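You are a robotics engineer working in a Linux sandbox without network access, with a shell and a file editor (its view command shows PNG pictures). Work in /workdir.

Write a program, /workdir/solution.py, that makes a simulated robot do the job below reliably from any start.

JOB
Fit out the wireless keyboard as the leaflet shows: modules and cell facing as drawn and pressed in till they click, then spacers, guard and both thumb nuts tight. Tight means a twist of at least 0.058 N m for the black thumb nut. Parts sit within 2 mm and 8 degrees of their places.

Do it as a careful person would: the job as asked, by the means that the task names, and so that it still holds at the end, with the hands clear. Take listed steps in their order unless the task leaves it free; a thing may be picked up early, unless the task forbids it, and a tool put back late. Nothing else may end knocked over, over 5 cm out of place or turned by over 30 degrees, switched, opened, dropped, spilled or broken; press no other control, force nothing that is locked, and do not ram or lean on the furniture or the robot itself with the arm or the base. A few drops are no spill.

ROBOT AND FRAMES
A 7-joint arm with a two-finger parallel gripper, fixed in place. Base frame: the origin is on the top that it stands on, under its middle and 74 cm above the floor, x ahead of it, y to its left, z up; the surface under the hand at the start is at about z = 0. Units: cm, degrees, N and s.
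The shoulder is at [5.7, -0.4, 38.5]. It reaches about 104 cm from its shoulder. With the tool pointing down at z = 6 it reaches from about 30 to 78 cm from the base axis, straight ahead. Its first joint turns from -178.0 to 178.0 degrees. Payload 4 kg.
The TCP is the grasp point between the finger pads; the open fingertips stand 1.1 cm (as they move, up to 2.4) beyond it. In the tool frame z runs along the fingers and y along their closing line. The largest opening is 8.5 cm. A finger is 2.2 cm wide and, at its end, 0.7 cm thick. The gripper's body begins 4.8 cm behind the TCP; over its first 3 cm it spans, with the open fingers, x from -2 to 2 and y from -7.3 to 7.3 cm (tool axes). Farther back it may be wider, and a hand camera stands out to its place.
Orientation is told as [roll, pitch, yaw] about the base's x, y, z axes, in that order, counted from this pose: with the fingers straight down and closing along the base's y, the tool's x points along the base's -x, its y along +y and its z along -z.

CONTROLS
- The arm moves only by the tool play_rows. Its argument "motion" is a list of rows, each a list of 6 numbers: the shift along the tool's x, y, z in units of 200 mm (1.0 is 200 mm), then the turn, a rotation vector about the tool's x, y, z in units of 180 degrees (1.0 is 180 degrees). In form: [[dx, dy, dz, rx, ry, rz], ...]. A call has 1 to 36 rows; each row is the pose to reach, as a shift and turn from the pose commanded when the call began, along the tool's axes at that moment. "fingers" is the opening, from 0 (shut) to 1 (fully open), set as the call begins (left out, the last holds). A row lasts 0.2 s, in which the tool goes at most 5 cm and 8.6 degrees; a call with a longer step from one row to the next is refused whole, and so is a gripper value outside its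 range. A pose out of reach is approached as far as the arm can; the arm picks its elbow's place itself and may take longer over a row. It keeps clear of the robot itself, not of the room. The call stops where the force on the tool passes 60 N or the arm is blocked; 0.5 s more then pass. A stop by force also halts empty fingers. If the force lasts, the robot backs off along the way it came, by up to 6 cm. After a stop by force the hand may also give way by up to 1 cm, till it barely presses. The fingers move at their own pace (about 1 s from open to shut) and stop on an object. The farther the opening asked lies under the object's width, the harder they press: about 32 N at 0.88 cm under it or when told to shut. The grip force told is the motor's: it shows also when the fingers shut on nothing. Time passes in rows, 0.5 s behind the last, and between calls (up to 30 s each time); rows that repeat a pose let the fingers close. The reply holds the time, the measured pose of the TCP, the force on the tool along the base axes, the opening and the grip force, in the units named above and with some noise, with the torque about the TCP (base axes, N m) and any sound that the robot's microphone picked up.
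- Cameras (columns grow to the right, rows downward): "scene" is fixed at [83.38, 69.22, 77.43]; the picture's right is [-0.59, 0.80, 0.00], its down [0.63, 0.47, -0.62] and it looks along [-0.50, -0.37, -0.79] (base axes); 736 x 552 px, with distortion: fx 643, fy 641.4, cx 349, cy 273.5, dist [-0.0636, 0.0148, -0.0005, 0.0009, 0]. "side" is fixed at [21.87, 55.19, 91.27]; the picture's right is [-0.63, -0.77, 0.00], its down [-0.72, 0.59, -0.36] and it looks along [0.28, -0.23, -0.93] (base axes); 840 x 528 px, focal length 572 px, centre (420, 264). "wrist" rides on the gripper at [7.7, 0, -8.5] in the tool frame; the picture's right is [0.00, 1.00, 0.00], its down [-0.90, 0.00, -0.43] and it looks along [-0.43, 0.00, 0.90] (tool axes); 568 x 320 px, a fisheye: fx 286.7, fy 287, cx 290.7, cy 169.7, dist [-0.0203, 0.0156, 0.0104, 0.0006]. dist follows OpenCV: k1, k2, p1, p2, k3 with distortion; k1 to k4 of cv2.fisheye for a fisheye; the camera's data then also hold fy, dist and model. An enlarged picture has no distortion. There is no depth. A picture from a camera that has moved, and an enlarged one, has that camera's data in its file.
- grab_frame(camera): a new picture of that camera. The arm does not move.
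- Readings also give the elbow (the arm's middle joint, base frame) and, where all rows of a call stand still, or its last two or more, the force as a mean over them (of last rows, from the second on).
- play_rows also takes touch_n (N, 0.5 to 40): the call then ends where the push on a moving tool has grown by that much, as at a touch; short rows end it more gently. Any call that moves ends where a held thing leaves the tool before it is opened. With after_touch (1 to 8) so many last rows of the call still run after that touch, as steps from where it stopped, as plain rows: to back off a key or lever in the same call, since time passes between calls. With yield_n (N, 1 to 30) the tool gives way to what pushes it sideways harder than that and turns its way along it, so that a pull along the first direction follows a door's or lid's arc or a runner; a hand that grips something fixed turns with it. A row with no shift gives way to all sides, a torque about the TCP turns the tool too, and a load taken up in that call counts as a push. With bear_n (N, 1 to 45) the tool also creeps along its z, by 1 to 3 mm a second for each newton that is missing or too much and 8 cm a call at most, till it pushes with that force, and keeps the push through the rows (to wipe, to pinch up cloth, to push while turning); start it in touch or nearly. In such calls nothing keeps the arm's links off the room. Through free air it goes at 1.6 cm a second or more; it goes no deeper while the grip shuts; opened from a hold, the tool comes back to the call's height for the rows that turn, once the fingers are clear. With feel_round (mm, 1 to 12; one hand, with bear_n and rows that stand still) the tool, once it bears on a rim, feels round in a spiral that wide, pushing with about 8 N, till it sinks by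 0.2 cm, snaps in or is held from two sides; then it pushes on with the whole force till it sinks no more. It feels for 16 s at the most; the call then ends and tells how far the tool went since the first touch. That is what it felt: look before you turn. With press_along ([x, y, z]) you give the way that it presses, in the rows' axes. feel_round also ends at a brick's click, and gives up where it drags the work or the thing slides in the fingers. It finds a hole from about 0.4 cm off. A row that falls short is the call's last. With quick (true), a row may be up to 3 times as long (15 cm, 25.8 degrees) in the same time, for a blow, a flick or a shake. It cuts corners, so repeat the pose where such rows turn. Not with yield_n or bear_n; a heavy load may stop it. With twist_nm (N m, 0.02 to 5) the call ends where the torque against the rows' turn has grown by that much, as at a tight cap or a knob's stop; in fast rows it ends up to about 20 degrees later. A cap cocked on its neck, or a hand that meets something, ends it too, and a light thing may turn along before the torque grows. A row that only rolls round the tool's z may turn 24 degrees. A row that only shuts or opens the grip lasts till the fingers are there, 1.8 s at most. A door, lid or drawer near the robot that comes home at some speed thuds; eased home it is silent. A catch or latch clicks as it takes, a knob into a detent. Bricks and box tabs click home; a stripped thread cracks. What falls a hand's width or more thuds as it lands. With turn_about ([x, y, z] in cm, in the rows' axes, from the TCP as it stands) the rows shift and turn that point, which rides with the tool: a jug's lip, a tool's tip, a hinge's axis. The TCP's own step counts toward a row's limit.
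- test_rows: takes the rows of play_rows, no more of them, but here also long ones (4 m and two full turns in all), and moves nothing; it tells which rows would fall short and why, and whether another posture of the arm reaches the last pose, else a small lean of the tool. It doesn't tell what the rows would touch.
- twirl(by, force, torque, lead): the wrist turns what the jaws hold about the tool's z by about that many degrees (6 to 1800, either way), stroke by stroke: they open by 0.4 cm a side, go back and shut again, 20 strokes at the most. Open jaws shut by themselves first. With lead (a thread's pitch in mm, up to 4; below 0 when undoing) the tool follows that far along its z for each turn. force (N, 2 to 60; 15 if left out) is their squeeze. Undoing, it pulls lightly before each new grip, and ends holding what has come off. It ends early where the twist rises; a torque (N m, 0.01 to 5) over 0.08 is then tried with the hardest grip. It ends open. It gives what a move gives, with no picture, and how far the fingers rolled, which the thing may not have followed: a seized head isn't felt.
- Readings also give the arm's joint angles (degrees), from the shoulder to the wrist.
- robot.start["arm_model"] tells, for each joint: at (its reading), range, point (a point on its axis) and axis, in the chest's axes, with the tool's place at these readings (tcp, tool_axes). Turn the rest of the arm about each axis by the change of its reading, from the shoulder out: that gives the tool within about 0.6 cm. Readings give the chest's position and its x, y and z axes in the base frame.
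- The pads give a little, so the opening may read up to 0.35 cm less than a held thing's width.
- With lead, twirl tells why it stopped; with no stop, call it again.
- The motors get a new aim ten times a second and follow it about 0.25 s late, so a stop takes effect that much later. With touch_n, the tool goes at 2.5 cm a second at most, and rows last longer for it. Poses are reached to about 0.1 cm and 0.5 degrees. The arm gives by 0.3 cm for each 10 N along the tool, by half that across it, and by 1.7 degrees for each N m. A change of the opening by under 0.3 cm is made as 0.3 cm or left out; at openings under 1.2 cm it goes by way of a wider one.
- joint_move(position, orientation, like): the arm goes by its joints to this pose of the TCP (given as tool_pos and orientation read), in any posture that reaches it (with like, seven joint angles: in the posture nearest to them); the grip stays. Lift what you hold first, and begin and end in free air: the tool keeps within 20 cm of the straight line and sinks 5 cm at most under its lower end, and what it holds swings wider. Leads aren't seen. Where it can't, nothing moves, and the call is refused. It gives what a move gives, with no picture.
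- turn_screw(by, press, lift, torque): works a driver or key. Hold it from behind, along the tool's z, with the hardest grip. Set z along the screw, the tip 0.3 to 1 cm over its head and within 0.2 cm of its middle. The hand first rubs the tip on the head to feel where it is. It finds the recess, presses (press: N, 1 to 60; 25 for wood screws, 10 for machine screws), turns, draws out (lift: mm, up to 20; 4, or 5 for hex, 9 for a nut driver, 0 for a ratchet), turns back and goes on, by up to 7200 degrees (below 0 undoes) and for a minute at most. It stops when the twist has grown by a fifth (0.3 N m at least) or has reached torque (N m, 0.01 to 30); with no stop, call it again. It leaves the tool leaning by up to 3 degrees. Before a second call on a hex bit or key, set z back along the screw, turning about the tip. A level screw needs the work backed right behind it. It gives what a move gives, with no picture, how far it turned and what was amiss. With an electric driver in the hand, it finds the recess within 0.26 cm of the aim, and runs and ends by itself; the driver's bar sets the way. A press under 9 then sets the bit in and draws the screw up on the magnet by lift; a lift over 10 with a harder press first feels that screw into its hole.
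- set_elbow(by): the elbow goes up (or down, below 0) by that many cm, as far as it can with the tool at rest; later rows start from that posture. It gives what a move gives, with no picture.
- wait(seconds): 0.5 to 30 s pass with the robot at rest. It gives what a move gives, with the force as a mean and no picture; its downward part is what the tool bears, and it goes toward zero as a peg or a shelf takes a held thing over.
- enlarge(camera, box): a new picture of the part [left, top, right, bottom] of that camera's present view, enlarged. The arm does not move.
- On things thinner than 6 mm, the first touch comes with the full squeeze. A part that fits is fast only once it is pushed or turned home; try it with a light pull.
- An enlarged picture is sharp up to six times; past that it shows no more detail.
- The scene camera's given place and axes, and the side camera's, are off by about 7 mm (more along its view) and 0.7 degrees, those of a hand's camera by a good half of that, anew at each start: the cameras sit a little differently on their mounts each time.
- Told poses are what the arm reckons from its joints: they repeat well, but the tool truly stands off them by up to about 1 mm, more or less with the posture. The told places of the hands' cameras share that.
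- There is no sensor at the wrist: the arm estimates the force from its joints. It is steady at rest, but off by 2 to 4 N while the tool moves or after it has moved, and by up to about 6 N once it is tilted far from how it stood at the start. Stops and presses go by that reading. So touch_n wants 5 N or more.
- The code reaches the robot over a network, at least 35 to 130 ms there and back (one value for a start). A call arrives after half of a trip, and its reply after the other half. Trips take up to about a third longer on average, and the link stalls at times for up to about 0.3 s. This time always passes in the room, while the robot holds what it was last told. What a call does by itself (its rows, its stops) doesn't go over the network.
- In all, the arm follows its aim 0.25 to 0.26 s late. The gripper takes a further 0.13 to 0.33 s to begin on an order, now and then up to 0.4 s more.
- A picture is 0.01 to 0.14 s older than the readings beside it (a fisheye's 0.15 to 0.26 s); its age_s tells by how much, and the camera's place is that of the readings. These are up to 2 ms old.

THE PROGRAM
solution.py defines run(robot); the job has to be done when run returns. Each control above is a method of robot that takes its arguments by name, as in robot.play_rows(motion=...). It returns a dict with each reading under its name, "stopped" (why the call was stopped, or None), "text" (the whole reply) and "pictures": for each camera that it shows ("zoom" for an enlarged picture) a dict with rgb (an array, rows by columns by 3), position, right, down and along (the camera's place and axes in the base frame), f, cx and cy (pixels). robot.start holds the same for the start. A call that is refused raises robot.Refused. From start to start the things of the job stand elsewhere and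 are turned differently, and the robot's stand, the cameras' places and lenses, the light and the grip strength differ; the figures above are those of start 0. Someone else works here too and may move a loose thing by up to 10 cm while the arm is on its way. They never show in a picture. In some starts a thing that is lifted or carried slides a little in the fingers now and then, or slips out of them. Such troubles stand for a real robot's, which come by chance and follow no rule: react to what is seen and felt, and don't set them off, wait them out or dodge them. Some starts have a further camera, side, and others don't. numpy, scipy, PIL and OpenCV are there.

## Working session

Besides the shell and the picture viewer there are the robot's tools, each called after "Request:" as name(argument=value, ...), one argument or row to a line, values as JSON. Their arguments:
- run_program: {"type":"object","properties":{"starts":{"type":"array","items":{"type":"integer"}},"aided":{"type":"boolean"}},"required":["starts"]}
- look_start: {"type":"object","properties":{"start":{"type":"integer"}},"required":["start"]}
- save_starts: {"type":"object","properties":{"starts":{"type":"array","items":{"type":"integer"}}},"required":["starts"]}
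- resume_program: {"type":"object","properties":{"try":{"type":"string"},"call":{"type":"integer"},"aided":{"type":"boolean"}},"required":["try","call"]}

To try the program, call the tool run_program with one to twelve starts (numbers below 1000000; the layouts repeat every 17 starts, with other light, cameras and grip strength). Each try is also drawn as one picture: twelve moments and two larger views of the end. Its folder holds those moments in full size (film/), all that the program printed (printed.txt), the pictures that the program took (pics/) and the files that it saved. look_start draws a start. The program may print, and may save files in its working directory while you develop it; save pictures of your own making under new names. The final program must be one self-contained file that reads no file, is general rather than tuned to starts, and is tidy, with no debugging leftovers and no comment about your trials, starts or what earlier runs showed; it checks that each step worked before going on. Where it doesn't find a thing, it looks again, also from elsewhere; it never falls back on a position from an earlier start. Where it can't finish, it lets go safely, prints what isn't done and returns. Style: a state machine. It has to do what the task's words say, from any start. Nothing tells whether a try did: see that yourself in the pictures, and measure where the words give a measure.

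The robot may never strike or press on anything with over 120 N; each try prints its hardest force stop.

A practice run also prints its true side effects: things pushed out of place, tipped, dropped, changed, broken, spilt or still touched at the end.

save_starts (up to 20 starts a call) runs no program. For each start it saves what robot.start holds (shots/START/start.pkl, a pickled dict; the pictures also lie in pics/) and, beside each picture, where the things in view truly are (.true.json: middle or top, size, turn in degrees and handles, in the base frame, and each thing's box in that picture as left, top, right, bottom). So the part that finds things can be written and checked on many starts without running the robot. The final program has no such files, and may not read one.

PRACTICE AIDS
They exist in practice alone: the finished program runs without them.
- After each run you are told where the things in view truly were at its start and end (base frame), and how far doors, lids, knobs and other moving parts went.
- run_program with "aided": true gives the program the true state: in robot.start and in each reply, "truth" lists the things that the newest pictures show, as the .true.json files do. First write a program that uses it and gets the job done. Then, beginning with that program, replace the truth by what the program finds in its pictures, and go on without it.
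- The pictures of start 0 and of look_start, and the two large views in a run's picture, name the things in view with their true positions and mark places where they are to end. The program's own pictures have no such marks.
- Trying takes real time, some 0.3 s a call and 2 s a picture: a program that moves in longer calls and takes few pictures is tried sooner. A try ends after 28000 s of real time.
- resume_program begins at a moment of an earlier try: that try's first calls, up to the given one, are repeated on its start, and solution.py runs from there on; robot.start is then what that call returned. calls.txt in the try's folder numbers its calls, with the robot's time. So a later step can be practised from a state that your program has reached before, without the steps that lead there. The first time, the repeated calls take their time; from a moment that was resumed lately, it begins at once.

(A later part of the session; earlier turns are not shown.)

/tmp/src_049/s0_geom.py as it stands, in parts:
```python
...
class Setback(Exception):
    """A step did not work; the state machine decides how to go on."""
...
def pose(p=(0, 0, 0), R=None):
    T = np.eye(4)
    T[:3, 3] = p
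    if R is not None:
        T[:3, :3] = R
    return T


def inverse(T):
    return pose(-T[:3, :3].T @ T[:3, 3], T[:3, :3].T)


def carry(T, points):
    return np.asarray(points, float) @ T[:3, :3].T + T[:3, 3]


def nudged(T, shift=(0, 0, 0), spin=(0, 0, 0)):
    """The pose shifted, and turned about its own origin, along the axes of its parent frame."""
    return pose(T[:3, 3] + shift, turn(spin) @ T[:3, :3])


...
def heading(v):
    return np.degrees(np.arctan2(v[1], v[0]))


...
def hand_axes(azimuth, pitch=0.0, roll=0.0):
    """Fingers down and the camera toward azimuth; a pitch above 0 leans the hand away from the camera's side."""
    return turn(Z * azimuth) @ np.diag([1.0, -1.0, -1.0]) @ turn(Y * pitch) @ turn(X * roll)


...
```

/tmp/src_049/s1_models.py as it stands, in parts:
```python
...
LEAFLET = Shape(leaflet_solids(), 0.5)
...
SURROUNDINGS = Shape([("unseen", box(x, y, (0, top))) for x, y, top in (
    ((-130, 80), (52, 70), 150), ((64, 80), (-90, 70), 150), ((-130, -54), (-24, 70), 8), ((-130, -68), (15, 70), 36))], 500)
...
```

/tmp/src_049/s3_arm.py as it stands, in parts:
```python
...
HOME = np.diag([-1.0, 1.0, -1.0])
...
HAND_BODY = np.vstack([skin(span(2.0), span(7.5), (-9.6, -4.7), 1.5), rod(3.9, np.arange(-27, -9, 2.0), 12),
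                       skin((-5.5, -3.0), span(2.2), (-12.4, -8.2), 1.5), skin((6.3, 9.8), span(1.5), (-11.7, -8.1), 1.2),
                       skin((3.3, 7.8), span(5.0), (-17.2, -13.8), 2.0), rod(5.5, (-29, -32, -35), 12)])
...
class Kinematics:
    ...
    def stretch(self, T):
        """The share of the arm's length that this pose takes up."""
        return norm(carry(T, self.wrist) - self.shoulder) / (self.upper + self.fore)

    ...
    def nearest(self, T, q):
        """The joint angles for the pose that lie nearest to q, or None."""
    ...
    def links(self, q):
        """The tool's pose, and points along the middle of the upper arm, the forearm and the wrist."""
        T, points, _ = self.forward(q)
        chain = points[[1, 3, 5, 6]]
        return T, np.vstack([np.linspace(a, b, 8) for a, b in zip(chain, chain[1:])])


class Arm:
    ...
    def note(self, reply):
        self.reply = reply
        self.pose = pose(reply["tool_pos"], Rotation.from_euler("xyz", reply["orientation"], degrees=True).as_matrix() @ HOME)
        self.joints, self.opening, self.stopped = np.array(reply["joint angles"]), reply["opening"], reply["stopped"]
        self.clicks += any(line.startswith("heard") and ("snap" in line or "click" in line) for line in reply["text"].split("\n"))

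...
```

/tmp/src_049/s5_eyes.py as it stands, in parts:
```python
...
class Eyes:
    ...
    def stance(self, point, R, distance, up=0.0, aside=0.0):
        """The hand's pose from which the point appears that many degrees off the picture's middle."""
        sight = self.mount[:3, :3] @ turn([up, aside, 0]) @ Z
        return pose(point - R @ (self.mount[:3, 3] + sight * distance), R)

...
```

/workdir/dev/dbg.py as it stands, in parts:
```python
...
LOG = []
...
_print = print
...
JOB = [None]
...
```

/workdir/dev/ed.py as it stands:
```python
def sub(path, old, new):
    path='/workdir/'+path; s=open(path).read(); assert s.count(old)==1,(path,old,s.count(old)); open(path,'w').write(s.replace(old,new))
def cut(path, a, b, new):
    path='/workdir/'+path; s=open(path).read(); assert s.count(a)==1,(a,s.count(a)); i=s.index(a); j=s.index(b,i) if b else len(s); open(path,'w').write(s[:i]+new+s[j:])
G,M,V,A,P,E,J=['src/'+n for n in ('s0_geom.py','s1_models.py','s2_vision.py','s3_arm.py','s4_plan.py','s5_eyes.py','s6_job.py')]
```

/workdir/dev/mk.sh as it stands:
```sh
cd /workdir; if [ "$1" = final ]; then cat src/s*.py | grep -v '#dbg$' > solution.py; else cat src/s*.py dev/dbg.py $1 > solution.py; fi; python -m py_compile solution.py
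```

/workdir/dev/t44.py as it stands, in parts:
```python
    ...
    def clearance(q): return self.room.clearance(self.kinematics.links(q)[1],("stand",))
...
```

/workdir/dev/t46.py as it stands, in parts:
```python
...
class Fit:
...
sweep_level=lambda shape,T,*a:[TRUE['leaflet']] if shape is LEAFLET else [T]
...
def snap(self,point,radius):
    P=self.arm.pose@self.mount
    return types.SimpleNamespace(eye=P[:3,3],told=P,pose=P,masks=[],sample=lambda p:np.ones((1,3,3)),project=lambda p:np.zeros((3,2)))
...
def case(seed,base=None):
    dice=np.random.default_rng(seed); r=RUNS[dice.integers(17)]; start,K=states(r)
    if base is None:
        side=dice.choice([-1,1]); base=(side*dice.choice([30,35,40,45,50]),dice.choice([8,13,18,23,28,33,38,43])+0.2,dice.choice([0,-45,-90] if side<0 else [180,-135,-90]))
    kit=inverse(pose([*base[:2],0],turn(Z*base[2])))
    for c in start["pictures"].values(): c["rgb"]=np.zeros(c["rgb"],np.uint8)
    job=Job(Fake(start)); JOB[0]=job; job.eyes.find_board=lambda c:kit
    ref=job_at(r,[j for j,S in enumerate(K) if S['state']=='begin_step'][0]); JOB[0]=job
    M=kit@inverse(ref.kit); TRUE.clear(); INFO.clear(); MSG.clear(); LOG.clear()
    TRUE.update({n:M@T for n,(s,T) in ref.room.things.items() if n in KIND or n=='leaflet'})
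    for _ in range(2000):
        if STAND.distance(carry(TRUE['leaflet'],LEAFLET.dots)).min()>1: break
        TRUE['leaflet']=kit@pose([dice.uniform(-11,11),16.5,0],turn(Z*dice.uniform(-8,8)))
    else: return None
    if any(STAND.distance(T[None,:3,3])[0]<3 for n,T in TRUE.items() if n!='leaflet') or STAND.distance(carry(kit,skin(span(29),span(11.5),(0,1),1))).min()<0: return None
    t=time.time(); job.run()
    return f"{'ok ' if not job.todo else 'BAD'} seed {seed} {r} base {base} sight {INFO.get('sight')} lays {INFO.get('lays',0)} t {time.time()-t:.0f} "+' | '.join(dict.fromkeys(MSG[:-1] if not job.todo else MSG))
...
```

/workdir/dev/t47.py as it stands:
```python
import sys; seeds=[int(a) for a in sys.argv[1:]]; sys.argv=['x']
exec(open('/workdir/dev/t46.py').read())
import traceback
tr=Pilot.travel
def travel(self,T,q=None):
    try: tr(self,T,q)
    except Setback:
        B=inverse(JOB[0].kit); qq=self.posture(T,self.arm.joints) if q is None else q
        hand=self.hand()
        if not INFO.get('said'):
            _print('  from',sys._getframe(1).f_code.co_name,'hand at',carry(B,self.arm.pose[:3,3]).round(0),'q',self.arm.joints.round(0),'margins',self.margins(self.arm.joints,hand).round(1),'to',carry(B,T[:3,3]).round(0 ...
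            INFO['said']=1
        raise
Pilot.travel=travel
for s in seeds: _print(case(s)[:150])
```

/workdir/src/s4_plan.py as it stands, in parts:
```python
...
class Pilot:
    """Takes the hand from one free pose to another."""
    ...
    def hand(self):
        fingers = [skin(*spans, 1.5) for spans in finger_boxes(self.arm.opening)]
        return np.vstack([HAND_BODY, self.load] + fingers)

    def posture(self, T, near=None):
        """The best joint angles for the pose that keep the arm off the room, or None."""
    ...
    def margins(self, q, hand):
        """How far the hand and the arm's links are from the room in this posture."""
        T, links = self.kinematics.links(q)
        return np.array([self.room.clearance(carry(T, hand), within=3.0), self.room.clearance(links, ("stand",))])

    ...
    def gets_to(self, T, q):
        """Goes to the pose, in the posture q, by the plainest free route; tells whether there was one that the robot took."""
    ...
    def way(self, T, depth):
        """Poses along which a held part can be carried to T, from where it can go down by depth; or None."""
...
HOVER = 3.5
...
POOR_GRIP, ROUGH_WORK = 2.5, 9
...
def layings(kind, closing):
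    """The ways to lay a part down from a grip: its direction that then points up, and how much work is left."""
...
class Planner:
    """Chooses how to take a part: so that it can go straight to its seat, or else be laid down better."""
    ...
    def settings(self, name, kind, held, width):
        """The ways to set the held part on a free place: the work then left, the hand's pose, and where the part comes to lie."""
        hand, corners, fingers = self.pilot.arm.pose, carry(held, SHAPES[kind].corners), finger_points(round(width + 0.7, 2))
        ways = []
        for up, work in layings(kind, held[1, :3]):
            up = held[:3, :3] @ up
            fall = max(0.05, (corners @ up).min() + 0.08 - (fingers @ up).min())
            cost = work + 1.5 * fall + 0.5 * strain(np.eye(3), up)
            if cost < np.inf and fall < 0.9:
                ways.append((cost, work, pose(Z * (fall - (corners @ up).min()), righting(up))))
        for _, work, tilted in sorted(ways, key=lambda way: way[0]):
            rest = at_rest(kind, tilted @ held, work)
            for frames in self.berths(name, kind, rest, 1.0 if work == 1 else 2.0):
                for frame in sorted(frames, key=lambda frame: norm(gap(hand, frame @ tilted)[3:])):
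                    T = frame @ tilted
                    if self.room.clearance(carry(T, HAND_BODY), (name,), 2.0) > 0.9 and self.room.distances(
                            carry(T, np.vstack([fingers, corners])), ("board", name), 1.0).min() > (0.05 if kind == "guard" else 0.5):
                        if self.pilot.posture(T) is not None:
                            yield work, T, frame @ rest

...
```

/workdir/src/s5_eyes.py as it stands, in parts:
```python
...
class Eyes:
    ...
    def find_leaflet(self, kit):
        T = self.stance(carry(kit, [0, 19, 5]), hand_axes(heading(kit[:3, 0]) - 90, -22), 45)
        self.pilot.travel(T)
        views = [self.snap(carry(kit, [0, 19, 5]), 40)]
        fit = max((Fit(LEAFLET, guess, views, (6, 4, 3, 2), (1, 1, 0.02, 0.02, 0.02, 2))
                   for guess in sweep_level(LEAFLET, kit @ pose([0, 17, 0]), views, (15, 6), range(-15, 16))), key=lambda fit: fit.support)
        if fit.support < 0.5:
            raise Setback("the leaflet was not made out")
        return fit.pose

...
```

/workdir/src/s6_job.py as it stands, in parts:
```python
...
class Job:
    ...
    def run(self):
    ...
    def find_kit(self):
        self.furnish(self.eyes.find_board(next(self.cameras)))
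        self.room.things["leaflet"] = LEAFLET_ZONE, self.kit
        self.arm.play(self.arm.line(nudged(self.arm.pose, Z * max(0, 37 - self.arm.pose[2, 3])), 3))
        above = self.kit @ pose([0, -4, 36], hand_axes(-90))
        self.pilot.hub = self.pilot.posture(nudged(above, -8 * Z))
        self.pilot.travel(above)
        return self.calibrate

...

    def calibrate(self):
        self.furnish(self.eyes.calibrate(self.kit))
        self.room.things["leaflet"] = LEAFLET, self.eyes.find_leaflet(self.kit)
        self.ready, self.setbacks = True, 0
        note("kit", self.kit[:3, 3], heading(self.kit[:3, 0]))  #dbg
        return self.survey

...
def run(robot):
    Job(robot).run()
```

```bash
cd /workdir && python - <<'EOF'
exec(open('/workdir/dev/ed.py').read())
sub(J,'''        above = self.kit @ pose([0, -4, 36], hand_axes(-90))
        self.pilot.hub = self.pilot.posture(nudged(above, -8 * Z))
        self.pilot.travel(above)
''','''        above = self.kit @ pose([0, -4, 28], hand_axes(-90))
        self.pilot.hub = self.pilot.posture(above)
        self.pilot.travel(above, self.pilot.hub)
''')
cut(E,'''        T = self.stance(carry(kit, [0, 19, 5]), hand_axes(heading(kit[:3, 0]) - 90, -22), 45)''','''    def calibrate''','''        foot = carry(kit, [0, 19, 5])
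        for distance, pitch, azimuth in itertools.product((45, 40, 35), (-22, -12), (-90, -110, -70)):
            T = self.stance(foot, hand_axes(heading(kit[:3, 0]) + azimuth, pitch), distance)
            q = self.pilot.posture(T, self.arm.joints)
            if q is not None and self.room.clearance(carry(T, self.pilot.hand())) > 2 and self.pilot.gets_to(T, q):
                views = [self.snap(foot, 40)]
                guesses = sweep_level(LEAFLET, kit @ pose([0, 17, 0]), views, (15, 6), range(-15, 16))
                fit = max((Fit(LEAFLET, guess, views, (6, 4, 3, 2), (1, 1, 0.02, 0.02, 0.02, 2)) for guess in guesses), key=lambda fit: fit.support)
                note(f"leaflet support {fit.support:.2f}", distance, pitch, azimuth)  #dbg
                if fit.support > 0.5:
                    return fit.pose
        raise Setback("the leaflet was not made out")

''')
EOF
python dev/t47.py 1 13 105 143; cat > dev/t48.py <<'EOF'
import sys; seeds=[int(a) for a in sys.argv[1:]]; sys.argv=['x']
exec(open('/workdir/dev/t46.py').read())
la=Planner.laying
def laying(self,name,kind,held,width):
    try: return la(self,name,kind,held,width)
    except Setback:
        if not INFO.get('said'):
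            INFO['said']=1; B=inverse(JOB[0].kit); a=self.pilot.arm
            S=list(self.settings(name,kind,held,width)); _print(len(S),'settings; hand at',carry(B,a.pose[:3,3]),a.pose[:3,2],a.joints.round(0),self.pilot.kinematics.stretch(a.pose),self.pilot.margins(a.joints,self.pilot.hand()))
            old=Pilot.follows
            def follows(self,path):
                q=self.arm.joints
                for k,T in enumerate(path):
                    p=q;q=self.kinematics.nearest(T,q)
                    if q is None: _print('   none at',k,len(path),p.round(0)); return False
                    c=self.room.clearance(self.kinematics.links(q)[1],("stand",))
                    if c<6: _print('   links',k,len(path),q.round(0),c); return False
                return True
            Pilot.follows=follows
            for w,T,rest in S[:400:60]: _print(w,carry(B,T[:3,3]),self.pilot.way(nudged(T,Z*HOVER),HOVER) is not None)
            Pilot.follows=old
        raise
Planner.laying=laying
for s in seeds: _print(case(s)[:150]); _print('\n'.join(LOG[-30:]))
EOF
python dev/t48.py 124 | cut -c1-200 | head -70
```

```text
ok  seed 1 50_134 base (np.int64(45), np.float64(43.2), np.int64(180)) sight 8 lays 3 t 14 
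ok  seed 13 49_124 base (np.int64(50), np.float64(38.2), np.int64(180)) sight 8 lays 3 t 15 
ok  seed 105 50_130 base (np.int64(50), np.float64(43.2), np.int64(-90)) sight 7 lays 4 t 19 
ok  seed 143 49_124 base (np.int64(-45), np.float64(43.2), np.int64(0)) sight 8 lays 4 t 18 
0 settings; hand at [-30.05  -9.43   6.21] [ 0.59 -0.25 -0.77] [-13.  78.  -1.  44.  21.  19. -27.] 0.9236147867904616 [2.5 8. ]
BAD seed 124 49_123 base (np.int64(50), np.float64(38.2), np.int64(-135)) sight 8 lays 1 t 5 lay_down: there is no free place to lay the part down | f
   examine blue module: credit 30.00 support 1.00 tilt 0 yaw 83 [ 69.73 -30.67   1.88] 1
   examine red module: credit 30.00 support 1.00 tilt 0 yaw 139 [ 84.63 -17.87   1.9 ] 1
   examine purple module: credit 30.00 support 1.00 tilt 70 yaw -8 [ 90.88 -23.17   0.67] 1
   examine cell: credit 30.00 support 1.00 tilt 172 yaw -154 [ 76.21 -16.93   1.71] 1
   grasp width 1.8 open 2.9 lean 0 work 0.0 cost 0.02
   hover support 1.00 [0. 0. 0. 0. 0. 0.]
   shut 1.8 0
   held support 1.00 [-0.  0.  0. -0. -0.  0.]
   test 18 
   held support 1.00 [ 0. -0. -0.  0. -0.  0.]
   held support 1.00 [ 0.  0.  0. -0.  0. -0.]
   keyboard support 1.00 [0. 0. 0.] [0. 0. 0. 0. 0. 0.]
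   grasp width 2.8 open 3.9 lean 20 work 1.0 cost 1.20
   hover support 1.00 [0. 0. 0. 0. 0. 0.]
   shut 2.8 0
   held support 1.00 [ 0.  0.  0. -0.  0.  0.]
   lay work 1.0 then 0.21 lean 20 [-13.     6.     1.88] 1
   held support 1.00 [ 0. -0.  0. -0. -0.  0.]
   examine red module: credit 30.00 support 1.00 tilt 0 yaw 120 [ 67.32 -21.78   1.88] 1
   grasp width 1.6 open 2.7 lean 0 work 0.0 cost 0.21
   hover support 1.00 [0. 0. 0. 0. 0. 0.]
   shut 1.6 0
   held support 1.00 [-0.  0. -0. -0.  0. -0.]
   held support 1.00 [ 0.  0.  0. -0. -0.  0.]
   held support 1.00 [ 0.  0.  0.  0. -0. -0.]
   keyboard support 1.00 [0. 0. 0.] [ 0.  0.  0.  0. -0. -0.]
   grasp width 3.8 open 4.9 lean 40 work 9.0 cost 9.61
   hover support 1.00 [0. 0. 0. 0. 0. 0.]
   shut 3.81 0
   held support 1.00 [ 0.  0. -0. -0. -0.  0.]
```

```bash
cd /workdir && python - <<'EOF'
exec(open('/workdir/dev/ed.py').read())
sub(P,'''        for up, work in layings(kind, held[1, :3]):
            up = held[:3, :3] @ up
''','''        for up, work in [(held[:3, :3] @ up, work) for up, work in layings(kind, held[1, :3])] + [(hand[2, :3], ROUGH_WORK - 1)]:
''')
s=open('/workdir/dev/t46.py').read()
s=s.replace("""    t=time.time(); job.run()""","""    B=inverse(kit)
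    if job.room.things.update(surroundings=(SURROUNDINGS,kit)) or job.pilot.margins(job.arm.joints,job.pilot.hand())[1]<3 or abs(carry(B,job.arm.pose[:3,3])[0])>55 or carry(B,job.arm.pose[:3,3])[1]>45:
        T=pose([45,0,30],HOME); job.arm.pose,job.arm.joints=T,job.pilot.posture(T)
        if job.arm.joints is None or SURROUNDINGS.distance(carry(B@T,HAND_BODY)).min()<0: return None
    t=time.time(); job.run()""")
open('/workdir/dev/t46.py','w').write(s)
EOF
python dev/t47.py 124; (timeout 550 python dev/t46.py 200 400 > /tmp/a1.txt 2>&1 &) ; timeout 550 python dev/t46.py 400 600 > /tmp/a2.txt 2>&1; cat /tmp/a1.txt /tmp/a2.txt | wc -l;  cat /tmp/a1.txt /tmp/a2.txt | grep -v "^ok .* t [0-9]* $" | cut -c1-330
```

```text
ok  seed 124 49_123 base (np.int64(50), np.float64(38.2), np.int64(-135)) sight 8 lays 3 t 17 
56
ok  seed 249 49_121 base ((50), (43.2), (-90)) sight 6 lays 6 t 33 pick: short
```

```bash
cd /workdir && sh dev/mk.sh
```

```text
(no output)
```

Request:
run_program(
  starts=[138,139,140,141,142,143,144,145,146,147,148,149],
)

```text
start 138: the program ran to its end; ended at 1270 s after 528 calls; force stops 0; side effects: none; picture: runs/052_start138/film.png
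truly, at the start (base frame, cm): clear guard plate middle [49.3, 14.4, 1.9], turned 45.0 degrees; brass spacer middle [56.1, 28.6, 0.5], turned 21.0 degrees; brass spacer middle [80.4, 17.6, 2.0], turned 76.0 degrees; blue controller module middle [38.3, -6.3, 1.6], turned 161.0 degrees; red radio module middle [52.7, -13.8, 0.6], turned 138.0 degrees; purple display module middle [44.6, -6.9, 1.6], turned 55.0 degrees; green cell middle [45.8, -0.8, 1.7], turned -146.0 degrees; black thumb nut middle [67.2, 31.0, 1.7], turned -34.0 degrees; black thumb nut middle [69.8, 25.0, 1.7], turned -58.0 degrees; leaflet middle [37.0, 27.3, 13.3], turned 43.0 degrees; green kit board middle [55.3, 8.3, 1.0], turned 45.0 degrees
truly, at the end (base frame, cm): clear guard plate middle [55.8, 8.0, 4.3], turned 45.0 degrees; brass spacer middle [49.1, 1.3, 3.2], turned 164.0 degrees; brass spacer middle [62.4, 14.6, 3.2], turned 105.0 degrees; blue controller module middle [54.6, 6.9, 3.0], turned 45.0 degrees; red radio module middle [57.4, 9.6, 2.9], turned 45.0 degrees; purple display module middle [60.0, 12.2, 2.9], turned 45.0 degrees; green cell middle [51.6, 3.9, 3.1], turned 45.0 degrees; black thumb nut middle [49.1, 1.3, 5.1], turned -64.0 degrees; black thumb nut middle [62.4, 14.6, 5.1], turned -103.0 degrees; wireless keyboard middle [58.3, 5.4, 3.0], turned 45.0 degrees; green kit board middle [55.3, 8.3, 1.0], turned 45.0 degrees; leaflet middle [37.0, 27.3, 13.3], turned 43.0 degrees
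The keyboard is fitted out.

start 139: the program ran to its end; ended at 1128 s after 478 calls; force stops 0; side effects: none; picture: runs/052_start139/film.png
truly, at the start (base frame, cm): clear guard plate middle [45.0, 24.7, 1.9], turned 180.0 degrees; brass spacer middle [30.2, 43.6, 2.0], turned -84.0 degrees; brass spacer middle [32.7, 30.2, 2.0], turned 75.0 degrees; blue controller module middle [66.5, 43.7, 1.6], turned 13.0 degrees; red radio module middle [66.5, 26.6, 1.6], turned 127.0 degrees; purple display module middle [67.1, 34.2, 1.6], turned -102.0 degrees; green cell middle [60.1, 42.8, 1.7], turned -130.0 degrees; black thumb nut middle [24.4, 33.9, 1.7], turned -14.0 degrees; black thumb nut middle [20.9, 33.6, 1.7], turned 41.0 degrees; leaflet middle [51.7, 7.6, 13.3], turned -176.0 degrees; green kit board middle [45.0, 33.2, 1.0], turned 180.0 degrees
truly, at the end (base frame, cm): clear guard plate middle [45.0, 33.8, 4.3], turned 180.0 degrees; brass spacer middle [35.6, 33.9, 3.2], turned -60.0 degrees; brass spacer middle [54.4, 33.8, 3.2], turned 60.0 degrees; blue controller module middle [46.6, 33.8, 3.0], turned 180.0 degrees; red radio module middle [42.7, 33.8, 2.9], turned 180.0 degrees; purple display module middle [39.0, 33.8, 2.9], turned 180.0 degrees; green cell middle [50.8, 33.8, 3.1], turned 180.0 degrees; black thumb nut middle [35.6, 33.8, 5.1], turned -51.0 degrees; black thumb nut middle [54.4, 33.8, 5.1], turned 12.0 degrees; wireless keyboard middle [45.0, 37.4, 3.0], turned 180.0 degrees; green kit board middle [45.0, 33.2, 1.0], turned 180.0 degrees; leaflet middle [51.7, 7.6, 13.3], turned -176.0 degrees
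The keyboard is fitted out.

start 140: the program ran to its end; ended at 1219 s after 496 calls; force stops 0; side effects: none; picture: runs/052_start140/film.png
truly, at the start (base frame, cm): clear guard plate middle [49.3, 14.4, 1.9], turned 45.0 degrees; brass spacer middle [74.2, 18.0, 2.0], turned 69.0 degrees; brass spacer middle [67.3, 16.0, 2.0], turned -175.0 degrees; blue controller module middle [32.9, 1.1, 1.6], turned -7.0 degrees; red radio module middle [45.7, -13.9, 1.6], turned 49.0 degrees; purple display module middle [40.4, -19.8, 0.6], turned -98.0 degrees; green cell middle [46.6, -5.4, 1.7], turned -64.0 degrees; black thumb nut middle [75.5, 23.1, 1.7], turned -21.0 degrees; black thumb nut middle [71.1, 25.0, 1.7], turned 65.0 degrees; wireless keyboard middle [58.3, 5.4, 3.0], turned 45.0 degrees; green kit board middle [55.3, 8.4, 1.0], turned 45.0 degrees
truly, at the end (base frame, cm): clear guard plate middle [55.7, 7.9, 4.3], turned 45.0 degrees; brass spacer middle [49.0, 1.3, 3.2], turned 45.0 degrees; brass spacer middle [62.4, 14.5, 3.2], turned -135.0 degrees; blue controller module middle [54.6, 6.8, 3.0], turned 45.0 degrees; red radio module middle [57.3, 9.5, 2.9], turned 45.0 degrees; purple display module middle [60.0, 12.1, 2.9], turned 45.0 degrees; green cell middle [51.6, 3.8, 3.1], turned 44.0 degrees; black thumb nut middle [49.0, 1.3, 5.1], turned -48.0 degrees; black thumb nut middle [62.4, 14.6, 5.1], turned 25.0 degrees; wireless keyboard middle [58.2, 5.4, 3.0], turned 45.0 degrees; green kit board middle [55.3, 8.4, 1.0], turned 45.0 degrees; leaflet middle [45.5, 33.9, 13.3], turned 39.0 degrees
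The keyboard is fitted out.

start 141: the program ran to its end; ended at 1195 s after 522 calls; force stops 0; side effects: none; picture: runs/052_start141/film.png
truly, at the start (base frame, cm): clear guard plate middle [49.3, 14.4, 1.9], turned 45.0 degrees; brass spacer middle [61.7, 32.0, 1.1], turned 171.0 degrees; brass spacer middle [73.5, 13.0, 2.0], turned 27.0 degrees; blue controller module middle [41.3, -2.4, 1.6], turned -127.0 degrees; red radio module middle [39.1, 2.8, 1.6], turned -81.0 degrees; purple display module middle [30.8, 1.6, 1.0], turned -92.0 degrees; green cell middle [45.8, -6.9, 1.7], turned 45.0 degrees; black thumb nut middle [68.2, 22.6, 1.7], turned 153.0 degrees; black thumb nut middle [68.9, 12.7, 1.7], turned -41.0 degrees
truly, at the end (base frame, cm): clear guard plate middle [55.8, 8.0, 4.3], turned 45.0 degrees; brass spacer middle [49.1, 1.3, 3.2], turned -103.0 degrees; brass spacer middle [62.4, 14.6, 3.2], turned 45.0 degrees; blue controller module middle [54.6, 6.8, 3.0], turned 45.0 degrees; red radio module middle [57.4, 9.6, 2.9], turned 45.0 degrees; purple display module middle [60.0, 12.2, 2.9], turned 45.0 degrees; green cell middle [51.6, 3.9, 3.1], turned 45.0 degrees; black thumb nut middle [49.1, 1.3, 5.1], turned 117.0 degrees; black thumb nut middle [62.4, 14.6, 5.1], turned -92.0 degrees; wireless keyboard middle [58.3, 5.4, 3.0], turned 45.0 degrees; green kit board middle [55.3, 8.4, 1.0], turned 45.0 degrees; leaflet middle [43.5, 32.6, 13.3], turned 42.0 degrees
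line_up: the right thumb nut has slid in the fingers
The keyboard is fitted out.

start 142: the program ran to its end; ended at 1053 s after 409 calls; force stops 0; side effects: none; picture: runs/052_start142/film.png
truly, at the start (base frame, cm): clear guard plate middle [29.7, 40.0, 1.9], turned 90.0 degrees; brass spacer middle [37.4, 58.0, 2.0], turned -144.0 degrees; brass spacer middle [26.0, 64.3, 1.0], turned -140.0 degrees; blue controller module middle [47.6, 18.2, 1.6], turned 38.0 degrees; red radio module middle [34.7, 25.1, 1.6], turned 151.0 degrees; purple display module middle [26.9, 22.1, 1.6], turned 53.0 degrees; green cell middle [42.2, 22.5, 1.7], turned 90.0 degrees; black thumb nut middle [34.2, 53.1, 1.7], turned -143.0 degrees; black thumb nut middle [30.2, 59.7, 1.7], turned 63.0 degrees; green plug middle [41.6, -18.5, 0.5], turned 90.0 degrees; wireless keyboard middle [42.4, 40.0, 3.0], turned 90.0 degrees
truly, at the end (base frame, cm): clear guard plate middle [38.8, 40.0, 4.3], turned 90.0 degrees; brass spacer middle [38.8, 30.7, 3.2], turned -150.0 degrees; brass spacer middle [38.9, 49.4, 3.2], turned -150.0 degrees; blue controller module middle [38.8, 38.5, 3.0], turned 90.0 degrees; red radio module middle [38.8, 42.4, 2.9], turned 90.0 degrees; purple display module middle [38.8, 46.0, 2.9], turned 90.0 degrees; green cell middle [38.8, 34.3, 3.1], turned 90.0 degrees; black thumb nut middle [38.8, 49.4, 5.1], turned 176.0 degrees; black thumb nut middle [38.8, 30.6, 5.1], turned 25.0 degrees; wireless keyboard middle [42.4, 40.0, 3.0], turned 90.0 degrees; green kit board middle [38.2, 40.0, 1.0], turned 90.0 degrees; leaflet middle [11.5, 42.4, 13.3], turned 86.0 degrees
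The keyboard is fitted out.

start 143: the program ran to its end; ended at 1510 s after 648 calls; force stops 0; side effects: none; picture: runs/052_start143/film.png
truly, at the start (base frame, cm): clear guard plate middle [24.7, 45.0, 1.9], turned 90.0 degrees; brass spacer middle [43.0, 61.8, 2.0], turned -100.0 degrees; brass spacer middle [45.6, 70.0, 1.0], turned -52.0 degrees; blue controller module middle [19.2, 29.9, 0.5], turned 170.0 degrees; red radio module middle [43.2, 25.3, 1.6], turned 80.0 degrees; purple display module middle [26.9, 31.1, 1.6], turned -166.0 degrees; green cell middle [42.0, 29.8, 1.7], turned -86.0 degrees; black thumb nut middle [20.2, 67.9, 0.8], turned -90.0 degrees; black thumb nut middle [23.2, 62.1, 1.7], turned -14.0 degrees; leaflet middle [7.3, 48.2, 13.3], turned 92.0 degrees; green kit board middle [33.2, 45.0, 1.0], turned 90.0 degrees
truly, at the end (base frame, cm): clear guard plate middle [33.9, 45.1, 4.3], turned 90.0 degrees; brass spacer middle [33.8, 54.4, 3.2], turned -90.0 degrees; brass spacer middle [33.8, 35.6, 3.2], turned 30.0 degrees; blue controller module middle [33.8, 43.4, 3.0], turned 90.0 degrees; red radio module middle [33.8, 47.3, 2.9], turned 90.0 degrees; purple display module middle [33.8, 51.0, 2.9], turned 90.0 degrees; green cell middle [33.8, 39.2, 3.1], turned 90.0 degrees; black thumb nut middle [33.8, 35.6, 5.1], turned 102.0 degrees; black thumb nut middle [33.8, 54.4, 5.1], turned -44.0 degrees; wireless keyboard middle [37.4, 45.0, 3.0], turned 90.0 degrees; green kit board middle [33.2, 45.0, 1.0], turned 90.0 degrees; leaflet middle [7.3, 48.2, 13.3], turned 92.0 degrees
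pick: the left thumb nut is not where it was
pick: the left thumb nut is not where it was
pick: the left thumb nut is not where it was
The keyboard is fitted out.

start 144: the program ran to its end; ended at 1287 s after 542 calls; force stops 0; side effects: none; picture: runs/052_start144/film.png
truly, at the start (base frame, cm): clear guard plate middle [49.3, 14.4, 1.9], turned 45.0 degrees; brass spacer middle [75.7, 14.8, 2.0], turned -135.0 degrees; brass spacer middle [64.1, 27.8, 2.0], turned -148.0 degrees; blue controller module middle [45.6, -11.6, 1.6], turned 62.0 degrees; red radio module middle [37.3, 6.1, 1.6], turned 57.0 degrees; purple display module middle [32.7, -11.1, 0.6], turned -136.0 degrees; green cell middle [44.8, -1.8, 1.7], turned -56.0 degrees; black thumb nut middle [78.7, 17.5, 1.7], turned -159.0 degrees; black thumb nut middle [69.2, 20.0, 1.7], turned -40.0 degrees; leaflet middle [36.5, 27.6, 13.3], turned 43.0 degrees
truly, at the end (base frame, cm): clear guard plate middle [55.6, 7.9, 4.3], turned 45.0 degrees; brass spacer middle [62.3, 14.6, 3.2], turned -148.0 degrees; brass spacer middle [49.0, 1.3, 3.2], turned -150.0 degrees; blue controller module middle [54.5, 6.8, 3.0], turned 45.0 degrees; red radio module middle [57.3, 9.6, 2.9], turned 45.0 degrees; purple display module middle [59.9, 12.2, 2.9], turned 45.0 degrees; green cell middle [51.6, 3.8, 3.1], turned 45.0 degrees; black thumb nut middle [62.3, 14.6, 5.1], turned 160.0 degrees; black thumb nut middle [49.0, 1.3, 5.1], turned -82.0 degrees; wireless keyboard middle [58.2, 5.4, 3.0], turned 45.0 degrees; green kit board middle [55.3, 8.3, 1.0], turned 45.0 degrees; leaflet middle [36.5, 27.6, 13.3], turned 43.0 degrees
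pick: the purple module is not where it was
pick: the purple module is not where it was
pick: the purple module is not where it was
pick: the purple module is not where it was
pick: the purple module is not where it was
pick: the purple module is not where it was
The keyboard is fitted out.

start 145: the program ran to its end; ended at 1154 s after 469 calls; force stops 0; side effects: none; picture: runs/052_start145/film.png
truly, at the start (base frame, cm): clear guard plate middle [45.0, 24.7, 1.9], turned 180.0 degrees; brass spacer middle [21.2, 28.2, 2.0], turned 138.0 degrees; brass spacer middle [32.4, 34.0, 2.0], turned -135.0 degrees; blue controller module middle [63.7, 22.0, 1.6], turned 62.0 degrees; red radio module middle [68.7, 30.3, 1.7], turned -44.0 degrees; purple display module middle [68.6, 47.4, 0.6], turned 89.0 degrees; green cell middle [60.8, 36.3, 1.7], turned 123.0 degrees; black thumb nut middle [24.0, 22.5, 1.7], turned 122.0 degrees; black thumb nut middle [29.0, 38.0, 1.7], turned 105.0 degrees; wireless keyboard middle [45.0, 37.4, 3.0], turned 180.0 degrees; green kit board middle [45.0, 33.2, 1.0], turned 180.0 degrees; leaflet middle [52.8, 6.6, 13.3], turned -180.0 degrees
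truly, at the end (base frame, cm): clear guard plate middle [45.1, 33.8, 4.3], turned 180.0 degrees; brass spacer middle [35.6, 33.8, 3.2], turned 120.0 degrees; brass spacer middle [54.5, 33.8, 3.2], turned -120.0 degrees; blue controller module middle [46.7, 33.8, 3.0], turned 180.0 degrees; red radio module middle [42.8, 33.8, 2.9], turned 180.0 degrees; purple display module middle [39.1, 33.8, 2.9], turned 180.0 degrees; green cell middle [50.9, 33.8, 3.1], turned 180.0 degrees; black thumb nut middle [35.7, 33.8, 5.1], turned 85.0 degrees; black thumb nut middle [54.5, 33.8, 5.1], turned 55.0 degrees; wireless keyboard middle [45.1, 37.4, 3.0], turned 180.0 degrees; green kit board middle [45.0, 33.2, 1.0], turned 180.0 degrees; leaflet middle [52.8, 6.6, 13.3], turned -180.0 degrees
The keyboard is fitted out.

start 146: the program ran to its end; ended at 1277 s after 516 calls; force stops 0; side effects: none; picture: runs/052_start146/film.png
truly, at the start (base frame, cm): clear guard plate middle [49.3, 14.4, 1.9], turned 45.0 degrees; brass spacer middle [58.1, 24.0, 2.0], turned 107.0 degrees; brass spacer middle [65.0, 26.8, 2.0], turned 55.0 degrees; blue controller module middle [48.7, -19.1, 0.5], turned -85.0 degrees; red radio module middle [42.6, -8.2, 1.6], turned -145.0 degrees; purple display module middle [29.0, 2.4, 0.6], turned -34.0 degrees; green cell middle [51.1, -7.8, 1.7], turned 162.0 degrees; black thumb nut middle [62.0, 20.4, 1.7], turned -168.0 degrees; black thumb nut middle [71.9, 22.6, 1.7], turned 27.0 degrees; wireless keyboard middle [58.3, 5.4, 3.0], turned 45.0 degrees; green kit board middle [55.3, 8.3, 1.0], turned 45.0 degrees; leaflet middle [34.8, 25.0, 13.3], turned 49.0 degrees
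truly, at the end (base frame, cm): clear guard plate middle [55.8, 8.0, 4.3], turned 45.0 degrees; brass spacer middle [62.4, 14.6, 3.2], turned 94.0 degrees; brass spacer middle [49.1, 1.3, 3.2], turned 61.0 degrees; blue controller module middle [54.6, 6.8, 3.0], turned 45.0 degrees; red radio module middle [57.4, 9.6, 2.9], turned 45.0 degrees; purple display module middle [60.0, 12.2, 2.9], turned 45.0 degrees; green cell middle [51.6, 3.9, 3.1], turned 45.0 degrees; black thumb nut middle [62.4, 14.6, 5.1], turned 152.0 degrees; black thumb nut middle [49.1, 1.3, 5.1], turned -16.0 degrees; wireless keyboard middle [58.3, 5.4, 3.0], turned 45.0 degrees; green kit board middle [55.3, 8.3, 1.0], turned 45.0 degrees; leaflet middle [34.9, 25.3, 13.3], turned 49.0 degrees
The keyboard is fitted out.

start 147: the program ran to its end; ended at 1294 s after 538 calls; force stops 0; side effects: none; picture: runs/052_start147/film.png
truly, at the start (base frame, cm): clear guard plate middle [45.7, 17.9, 1.9], turned 45.0 degrees; brass spacer middle [54.7, 29.7, 2.0], turned -49.0 degrees; brass spacer middle [57.8, 33.2, 2.0], turned -144.0 degrees; blue controller module middle [31.2, -4.6, 1.6], turned 11.0 degrees; red radio module middle [30.4, 5.4, 1.6], turned 77.0 degrees; purple display module middle [51.0, -8.0, 0.6], turned -87.0 degrees; green cell middle [39.5, 1.4, 1.7], turned 79.0 degrees; black thumb nut middle [59.0, 26.7, 1.7], turned 167.0 degrees; black thumb nut middle [60.2, 21.6, 1.7], turned -3.0 degrees; leaflet middle [37.8, 36.0, 13.3], turned 44.0 degrees; green kit board middle [51.8, 11.9, 1.0], turned 45.0 degrees; wireless keyboard middle [54.7, 8.9, 3.0], turned 45.0 degrees
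truly, at the end (base frame, cm): clear guard plate middle [52.2, 11.5, 4.3], turned 45.0 degrees; brass spacer middle [58.8, 18.1, 3.2], turned -63.0 degrees; brass spacer middle [45.6, 4.9, 3.2], turned -146.0 degrees; blue controller module middle [51.0, 10.4, 3.0], turned 45.0 degrees; red radio module middle [53.8, 13.1, 2.9], turned 45.0 degrees; purple display module middle [56.5, 15.7, 2.9], turned 45.0 degrees; green cell middle [48.1, 7.4, 3.1], turned 45.0 degrees; black thumb nut middle [58.9, 18.1, 5.1], turned 133.0 degrees; black thumb nut middle [45.6, 4.8, 5.1], turned -50.0 degrees; wireless keyboard middle [54.7, 8.9, 3.0], turned 45.0 degrees; green kit board middle [51.8, 11.9, 1.0], turned 45.0 degrees; leaflet middle [37.8, 36.0, 13.3], turned 44.0 degrees
pick: the purple module is not where it was
pick: stopped in row 5: the held thing left the tool; the commanded pose is now the measured one
The keyboard is fitted out.

start 148: the program ran to its end; ended at 1379 s after 571 calls; force stops 0; side effects: none; picture: runs/052_start148/film.png
truly, at the start (base frame, cm): clear guard plate middle [49.3, 14.4, 1.9], turned 45.0 degrees; brass spacer middle [67.4, 14.5, 2.0], turned 134.0 degrees; brass spacer middle [58.1, 25.2, 2.0], turned 61.0 degrees; blue controller module middle [37.4, 4.2, 1.6], turned -153.0 degrees; red radio module middle [31.7, -11.5, 0.9], turned -141.0 degrees; purple display module middle [45.8, -13.2, 1.6], turned -75.0 degrees; green cell middle [48.9, -4.9, 1.7], turned 28.0 degrees; black thumb nut middle [64.8, 17.0, 1.7], turned 175.0 degrees; black thumb nut middle [81.3, 13.8, 0.7], turned 90.0 degrees; leaflet middle [35.4, 23.3, 13.3], turned 40.0 degrees; green kit board middle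 [55.3, 8.4, 1.0], turned 45.0 degrees; wireless keyboard middle [58.3, 5.4, 3.0], turned 45.0 degrees
truly, at the end (base frame, cm): clear guard plate middle [55.7, 7.9, 4.3], turned 45.0 degrees; brass spacer middle [62.4, 14.6, 3.2], turned 105.0 degrees; brass spacer middle [49.1, 1.3, 3.2], turned 43.0 degrees; blue controller module middle [54.6, 6.9, 3.0], turned 45.0 degrees; red radio module middle [57.4, 9.6, 2.9], turned 45.0 degrees; purple display module middle [60.0, 12.2, 2.9], turned 45.0 degrees; green cell middle [51.6, 3.9, 3.1], turned 45.0 degrees; black thumb nut middle [62.4, 14.6, 5.1], turned 125.0 degrees; black thumb nut middle [49.1, 1.4, 5.1], turned 33.0 degrees; wireless keyboard middle [58.3, 5.4, 3.0], turned 45.0 degrees; green kit board middle [55.3, 8.4, 1.0], turned 45.0 degrees; leaflet middle [35.4, 23.3, 13.3], turned 40.0 degrees
lay_down: the place to lay the part down is not free
lay_down: stopped in row 5: the held thing left the tool; the commanded pose is now the measured one
The keyboard is fitted out.

start 149: the program ran to its end; ended at 1244 s after 490 calls; force stops 0; side effects: none; picture: runs/052_start149/film.png
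truly, at the start (base frame, cm): clear guard plate middle [38.7, 10.8, 1.9], turned 45.0 degrees; brass spacer middle [58.6, 10.1, 2.0], turned 62.0 degrees; brass spacer middle [62.4, 20.7, 2.0], turned 56.0 degrees; blue controller module middle [26.3, 2.1, 1.6], turned -167.0 degrees; red radio module middle [32.6, -10.8, 1.6], turned 75.0 degrees; purple display module middle [35.4, -18.4, 1.6], turned 73.0 degrees; green cell middle [39.0, -11.2, 1.7], turned -13.0 degrees; black thumb nut middle [56.9, 26.8, 1.7], turned -74.0 degrees; black thumb nut middle [55.2, 13.2, 1.7], turned -22.0 degrees; leaflet middle [28.2, 25.7, 13.3], turned 46.0 degrees; green kit board middle [44.7, 4.8, 1.0], turned 45.0 degrees; wireless keyboard middle [47.7, 1.8, 3.0], turned 45.0 degrees
truly, at the end (base frame, cm): clear guard plate middle [45.1, 4.5, 4.3], turned 45.0 degrees; brass spacer middle [51.8, 11.0, 3.2], turned 45.0 degrees; brass spacer middle [38.5, -2.2, 3.2], turned 105.0 degrees; blue controller module middle [44.0, 3.3, 3.0], turned 45.0 degrees; red radio module middle [46.8, 6.0, 2.9], turned 45.0 degrees; purple display module middle [49.4, 8.6, 2.9], turned 45.0 degrees; green cell middle [41.0, 0.3, 3.1], turned 45.0 degrees; black thumb nut middle [38.5, -2.2, 5.1], turned -90.0 degrees; black thumb nut middle [51.8, 11.0, 5.1], turned -64.0 degrees; wireless keyboard middle [47.7, 1.9, 3.0], turned 45.0 degrees; green kit board middle [44.7, 4.8, 1.0], turned 45.0 degrees; leaflet middle [28.2, 25.7, 13.3], turned 46.0 degrees
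The keyboard is fitted out.
```

```bash
cd /workdir; grep -h "leaflet support" runs/052_*/log.txt | cut -c1-60; grep -n -B4 -A6 "not where it was" runs/052_start144/log.txt | cut -c1-170 | head -90; echo; grep -n -B4 -A6 "not where it was" runs/052_start143/log.txt | cut -c1-170; echo;  grep -n -B10 -A16 "not free" runs/052_start148/log.txt | cut -c1-170
```

```text
   leaflet support 0.78 45 -22 -90
   leaflet support 0.77 45 -22 -90
   leaflet support 0.86 45 -22 -90
   leaflet support 0.86 45 -22 -90
   leaflet support 0.76 45 -22 -90
   leaflet support 0.89 45 -22 -90
   leaflet support 0.89 45 -22 -90
   leaflet support 0.85 45 -22 -90
   leaflet support 0.88 45 -22 -90
   leaflet support 0.84 45 -22 -90
   leaflet support 0.76 45 -22 -90
   leaflet support 0.83 45 -22 -90
66-   == [19] call 191 begin_step purple module t=343
67-   == [20] call 191 pick purple module t=343
68-   grasp width 3.8 open 4.9 lean 0 work 1.0 cost 1.16 (pic 47)
69-   hover support 0.37 [-0.   -0.   -0.    0.02  0.03 -1.53]
70:!! pick: the purple module is not where it was
71-   == [21] call 197 recover purple module t=361
72-   == [22] call 197 locate purple module t=361 (pic 48) (pic 49)
73-   examine purple module: credit 4.44 support 0.70 tilt 0 yaw -136 [ 32.73 -11.11   0.89] 1
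74-   == [23] call 203 pick purple module t=368
75-   grasp width 3.8 open 4.9 lean 0 work 1.0 cost 1.14 (pic 50)
76-   hover support 0.35 [-0.02 -0.02 -0.    0.02  0.01 -1.72]
77:!! pick: the purple module is not where it was
78-   == [24] call 208 recover purple module t=378
79-   == [25] call 208 locate purple module t=378 (pic 51) (pic 52)
80-   examine purple module: credit 4.53 support 0.71 tilt 0 yaw -136 [ 32.73 -11.1    0.88] 1
81-   == [26] call 214 pick purple module t=385
82-   grasp width 3.8 open 4.9 lean 0 work 1.0 cost 1.14 (pic 53)
83-   hover support 0.36 [ 0.01 -0.03 -0.    0.02  0.02 -1.47]
84:!! pick: the purple module is not where it was
85-   == [27] call 219 recover purple module t=395
86-   == [28] call 219 locate purple module t=395 (pic 54) (pic 55)
87-   examine purple module: credit 4.63 support 0.70 tilt 0 yaw -136 [ 32.74 -11.08   0.89] 1
88-   == [29] call 225 pick purple module t=402
89-   grasp width 3.8 open 4.9 lean 0 work 1.0 cost 1.14 (pic 56)
90-   hover support 0.36 [-0.01 -0.04 -0.    0.03  0.02 -1.04]
91:!! pick: the purple module is not where it was
92-   == [30] call 230 recover purple module t=412
93-   == [31] call 230 locate purple module t=412 (pic 57) (pic 58)
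94-   examine purple module: credit 4.49 support 0.69 tilt 0 yaw -136 [ 32.73 -11.11   0.9 ] 1
95-   == [32] call 236 pick purple module t=419
96-   grasp width 3.8 open 4.9 lean 0 work 1.0 cost 1.14 (pic 59)
97-   hover support 0.36 [ 0.01 -0.03 -0.    0.03  0.03 -1.19]
98:!! pick: the purple module is not where it was
99-   == [33] call 241 recover purple module t=428
100-   == [34] call 241 locate purple module t=428 (pic 60) (pic 61)
101-   examine purple module: credit 4.45 support 0.72 tilt 0 yaw -136 [ 32.73 -11.1    0.89] 1
102-   == [35] call 247 pick purple module t=436
103-   grasp width 3.8 open 4.9 lean 0 work 1.0 cost 1.14 (pic 62)
104-   hover support 0.35 [ 0.01 -0.03 -0.    0.03  0.03 -1.35]
105:!! pick: the purple module is not where it was
106-   == [36] call 252 recover purple module t=445
107-   == [37] call 252 locate purple module t=445 (pic 63) (pic 64)
108-   examine purple module: credit 4.49 support 0.71 tilt 0 yaw -136 [ 32.72 -11.12   0.9 ] 1
109-   == [38] call 258 pick purple module t=452
110-   grasp width 3.8 open 4.9 lean 0 work 1.0 cost 1.14 (pic 65)
111-   hover support 0.88 [-0.02 -0.    0.01  0.01 -0.02  0.01]

204-   examine left thumb nut: credit 0.70 support 0.43 tilt 60 yaw -58 [25.05 62.14  1.82] 1
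205-   == [69] call 479 pick left thumb nut t=848
206-   grasp width 1.6 open 2.7 lean 30 work 1.0 cost 1.46 (pic 105)
207-   hover support 0.29 [-0.01  0.    0.    0.01 -0.    0.39]
208:!! pick: the left thumb nut is not where it was
209-   == [70] call 483 recover left thumb nut t=859
210-   == [71] call 484 locate left thumb nut t=862 (pic 106) (pic 107)
211-   examine left thumb nut: credit 0.68 support 0.43 tilt 123 yaw 112 [25.17 62.38  1.14] 1
212-   == [72] call 490 pick left thumb nut t=870
213-   grasp width 1.6 open 2.7 lean 2 work 4.0 cost 4.70 (pic 108)
214-   hover support 0.28 [ 0.   -0.01  0.    0.01  0.01  0.89]
215:!! pick: the left thumb nut is not where it was
216-   == [73] call 494 recover left thumb nut t=880
217-   == [74] call 495 locate left thumb nut t=883 (pic 109) (pic 110)
218-   examine left thumb nut: credit 0.75 support 0.47 tilt 90 yaw 91 [25.24 62.1   1.77] 1
219-   == [75] call 501 pick left thumb nut t=888
220-   grasp width 1.6 open 2.7 lean 30 work 1.0 cost 2.22 (pic 111)
221-   hover support 0.26 [-0.01  0.   -0.    0.    0.02 -0.06]
222:!! pick: the left thumb nut is not where it was
223-   == [76] call 505 recover left thumb nut t=895
224-   == [77] call 506 locate left thumb nut t=899 (pic 112) (pic 113)
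225-   examine left thumb nut: credit 1.12 support 0.67 tilt 90 yaw 180 [25.09 61.99  1.79] 1
226-   == [78] call 512 pick left thumb nut t=905
227-   grasp width 1.6 open 2.7 lean 30 work 1.0 cost 2.13 (pic 114)
228-   hover support 0.67 [-0.   -0.01  0.   -0.02 -0.    0.25]

40-   == [11] call 141 begin_step red module t=261
41-   == [12] call 141 pick red module t=261
42-   grasp width 1.6 open 2.7 lean 1 work 1.0 cost 1.41 (pic 40)
43-   hover support 0.80 [-0.03  0.06 -0.   -0.03 -0.05 -0.67]
44-   shut 1.61 33.8 (pic 41)
45-   held support 0.61 [-0.05  0.03  0.03 -0.09  0.29  0.32]
46-   == [13] call 155 lay_down red module t=284
47-   lay work 1.0 then 0.00 lean 45 [-23.5    0.     1.88] 1 (pic 42)
48-   held support 0.60 [ 0.05 -0.   -0.06  0.01 -0.21  0.14]
49-   touched 2.96
50:!! lay_down: the place to lay the part down is not free
51-   == [14] call 160 recover red module t=291
52-   == [15] call 164 locate red module t=297 (pic 43) (pic 44)
53-   examine red module: credit 0.48 support 0.66 tilt 90 yaw 92 [37.76 -5.52  1.81] 1
54-   == [16] call 170 pick red module t=304
55-   grasp width 1.2 open 2.3 lean 0 work 9.0 cost 9.48 (pic 45)
56-   hover support 0.68 [-0.02  0.02  0.   -0.09 -0.08 -0.39]
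57-   shut 1.21 34.5 (pic 46)
58-   held support 0.83 [-0.02  0.03  0.02  0.53  0.27 -0.36]
59-   == [17] call 183 lay_down red module t=325
60-   lay work 7.0 then 1.80 lean 0 [-19.    1.5   1.8] 12 (pic 47)
61-   held support 0.83 [-0.01 -0.    0.02  0.01 -0.13 -0.12]
62-   == [18] call 191 locate red module t=344 (pic 48) (pic 49)
63-   examine red module: credit 0.61 support 0.77 tilt 90 yaw 142 [40.71 -3.89  1.81] 1
64-   == [19] call 197 pick red module t=352
65-   grasp width 2.8 open 3.9 lean 40 work 1.0 cost 1.82 (pic 50)
66-   hover support 0.83 [ 0.02  0.01 -0.    0.08 -0.05  0.22]
```

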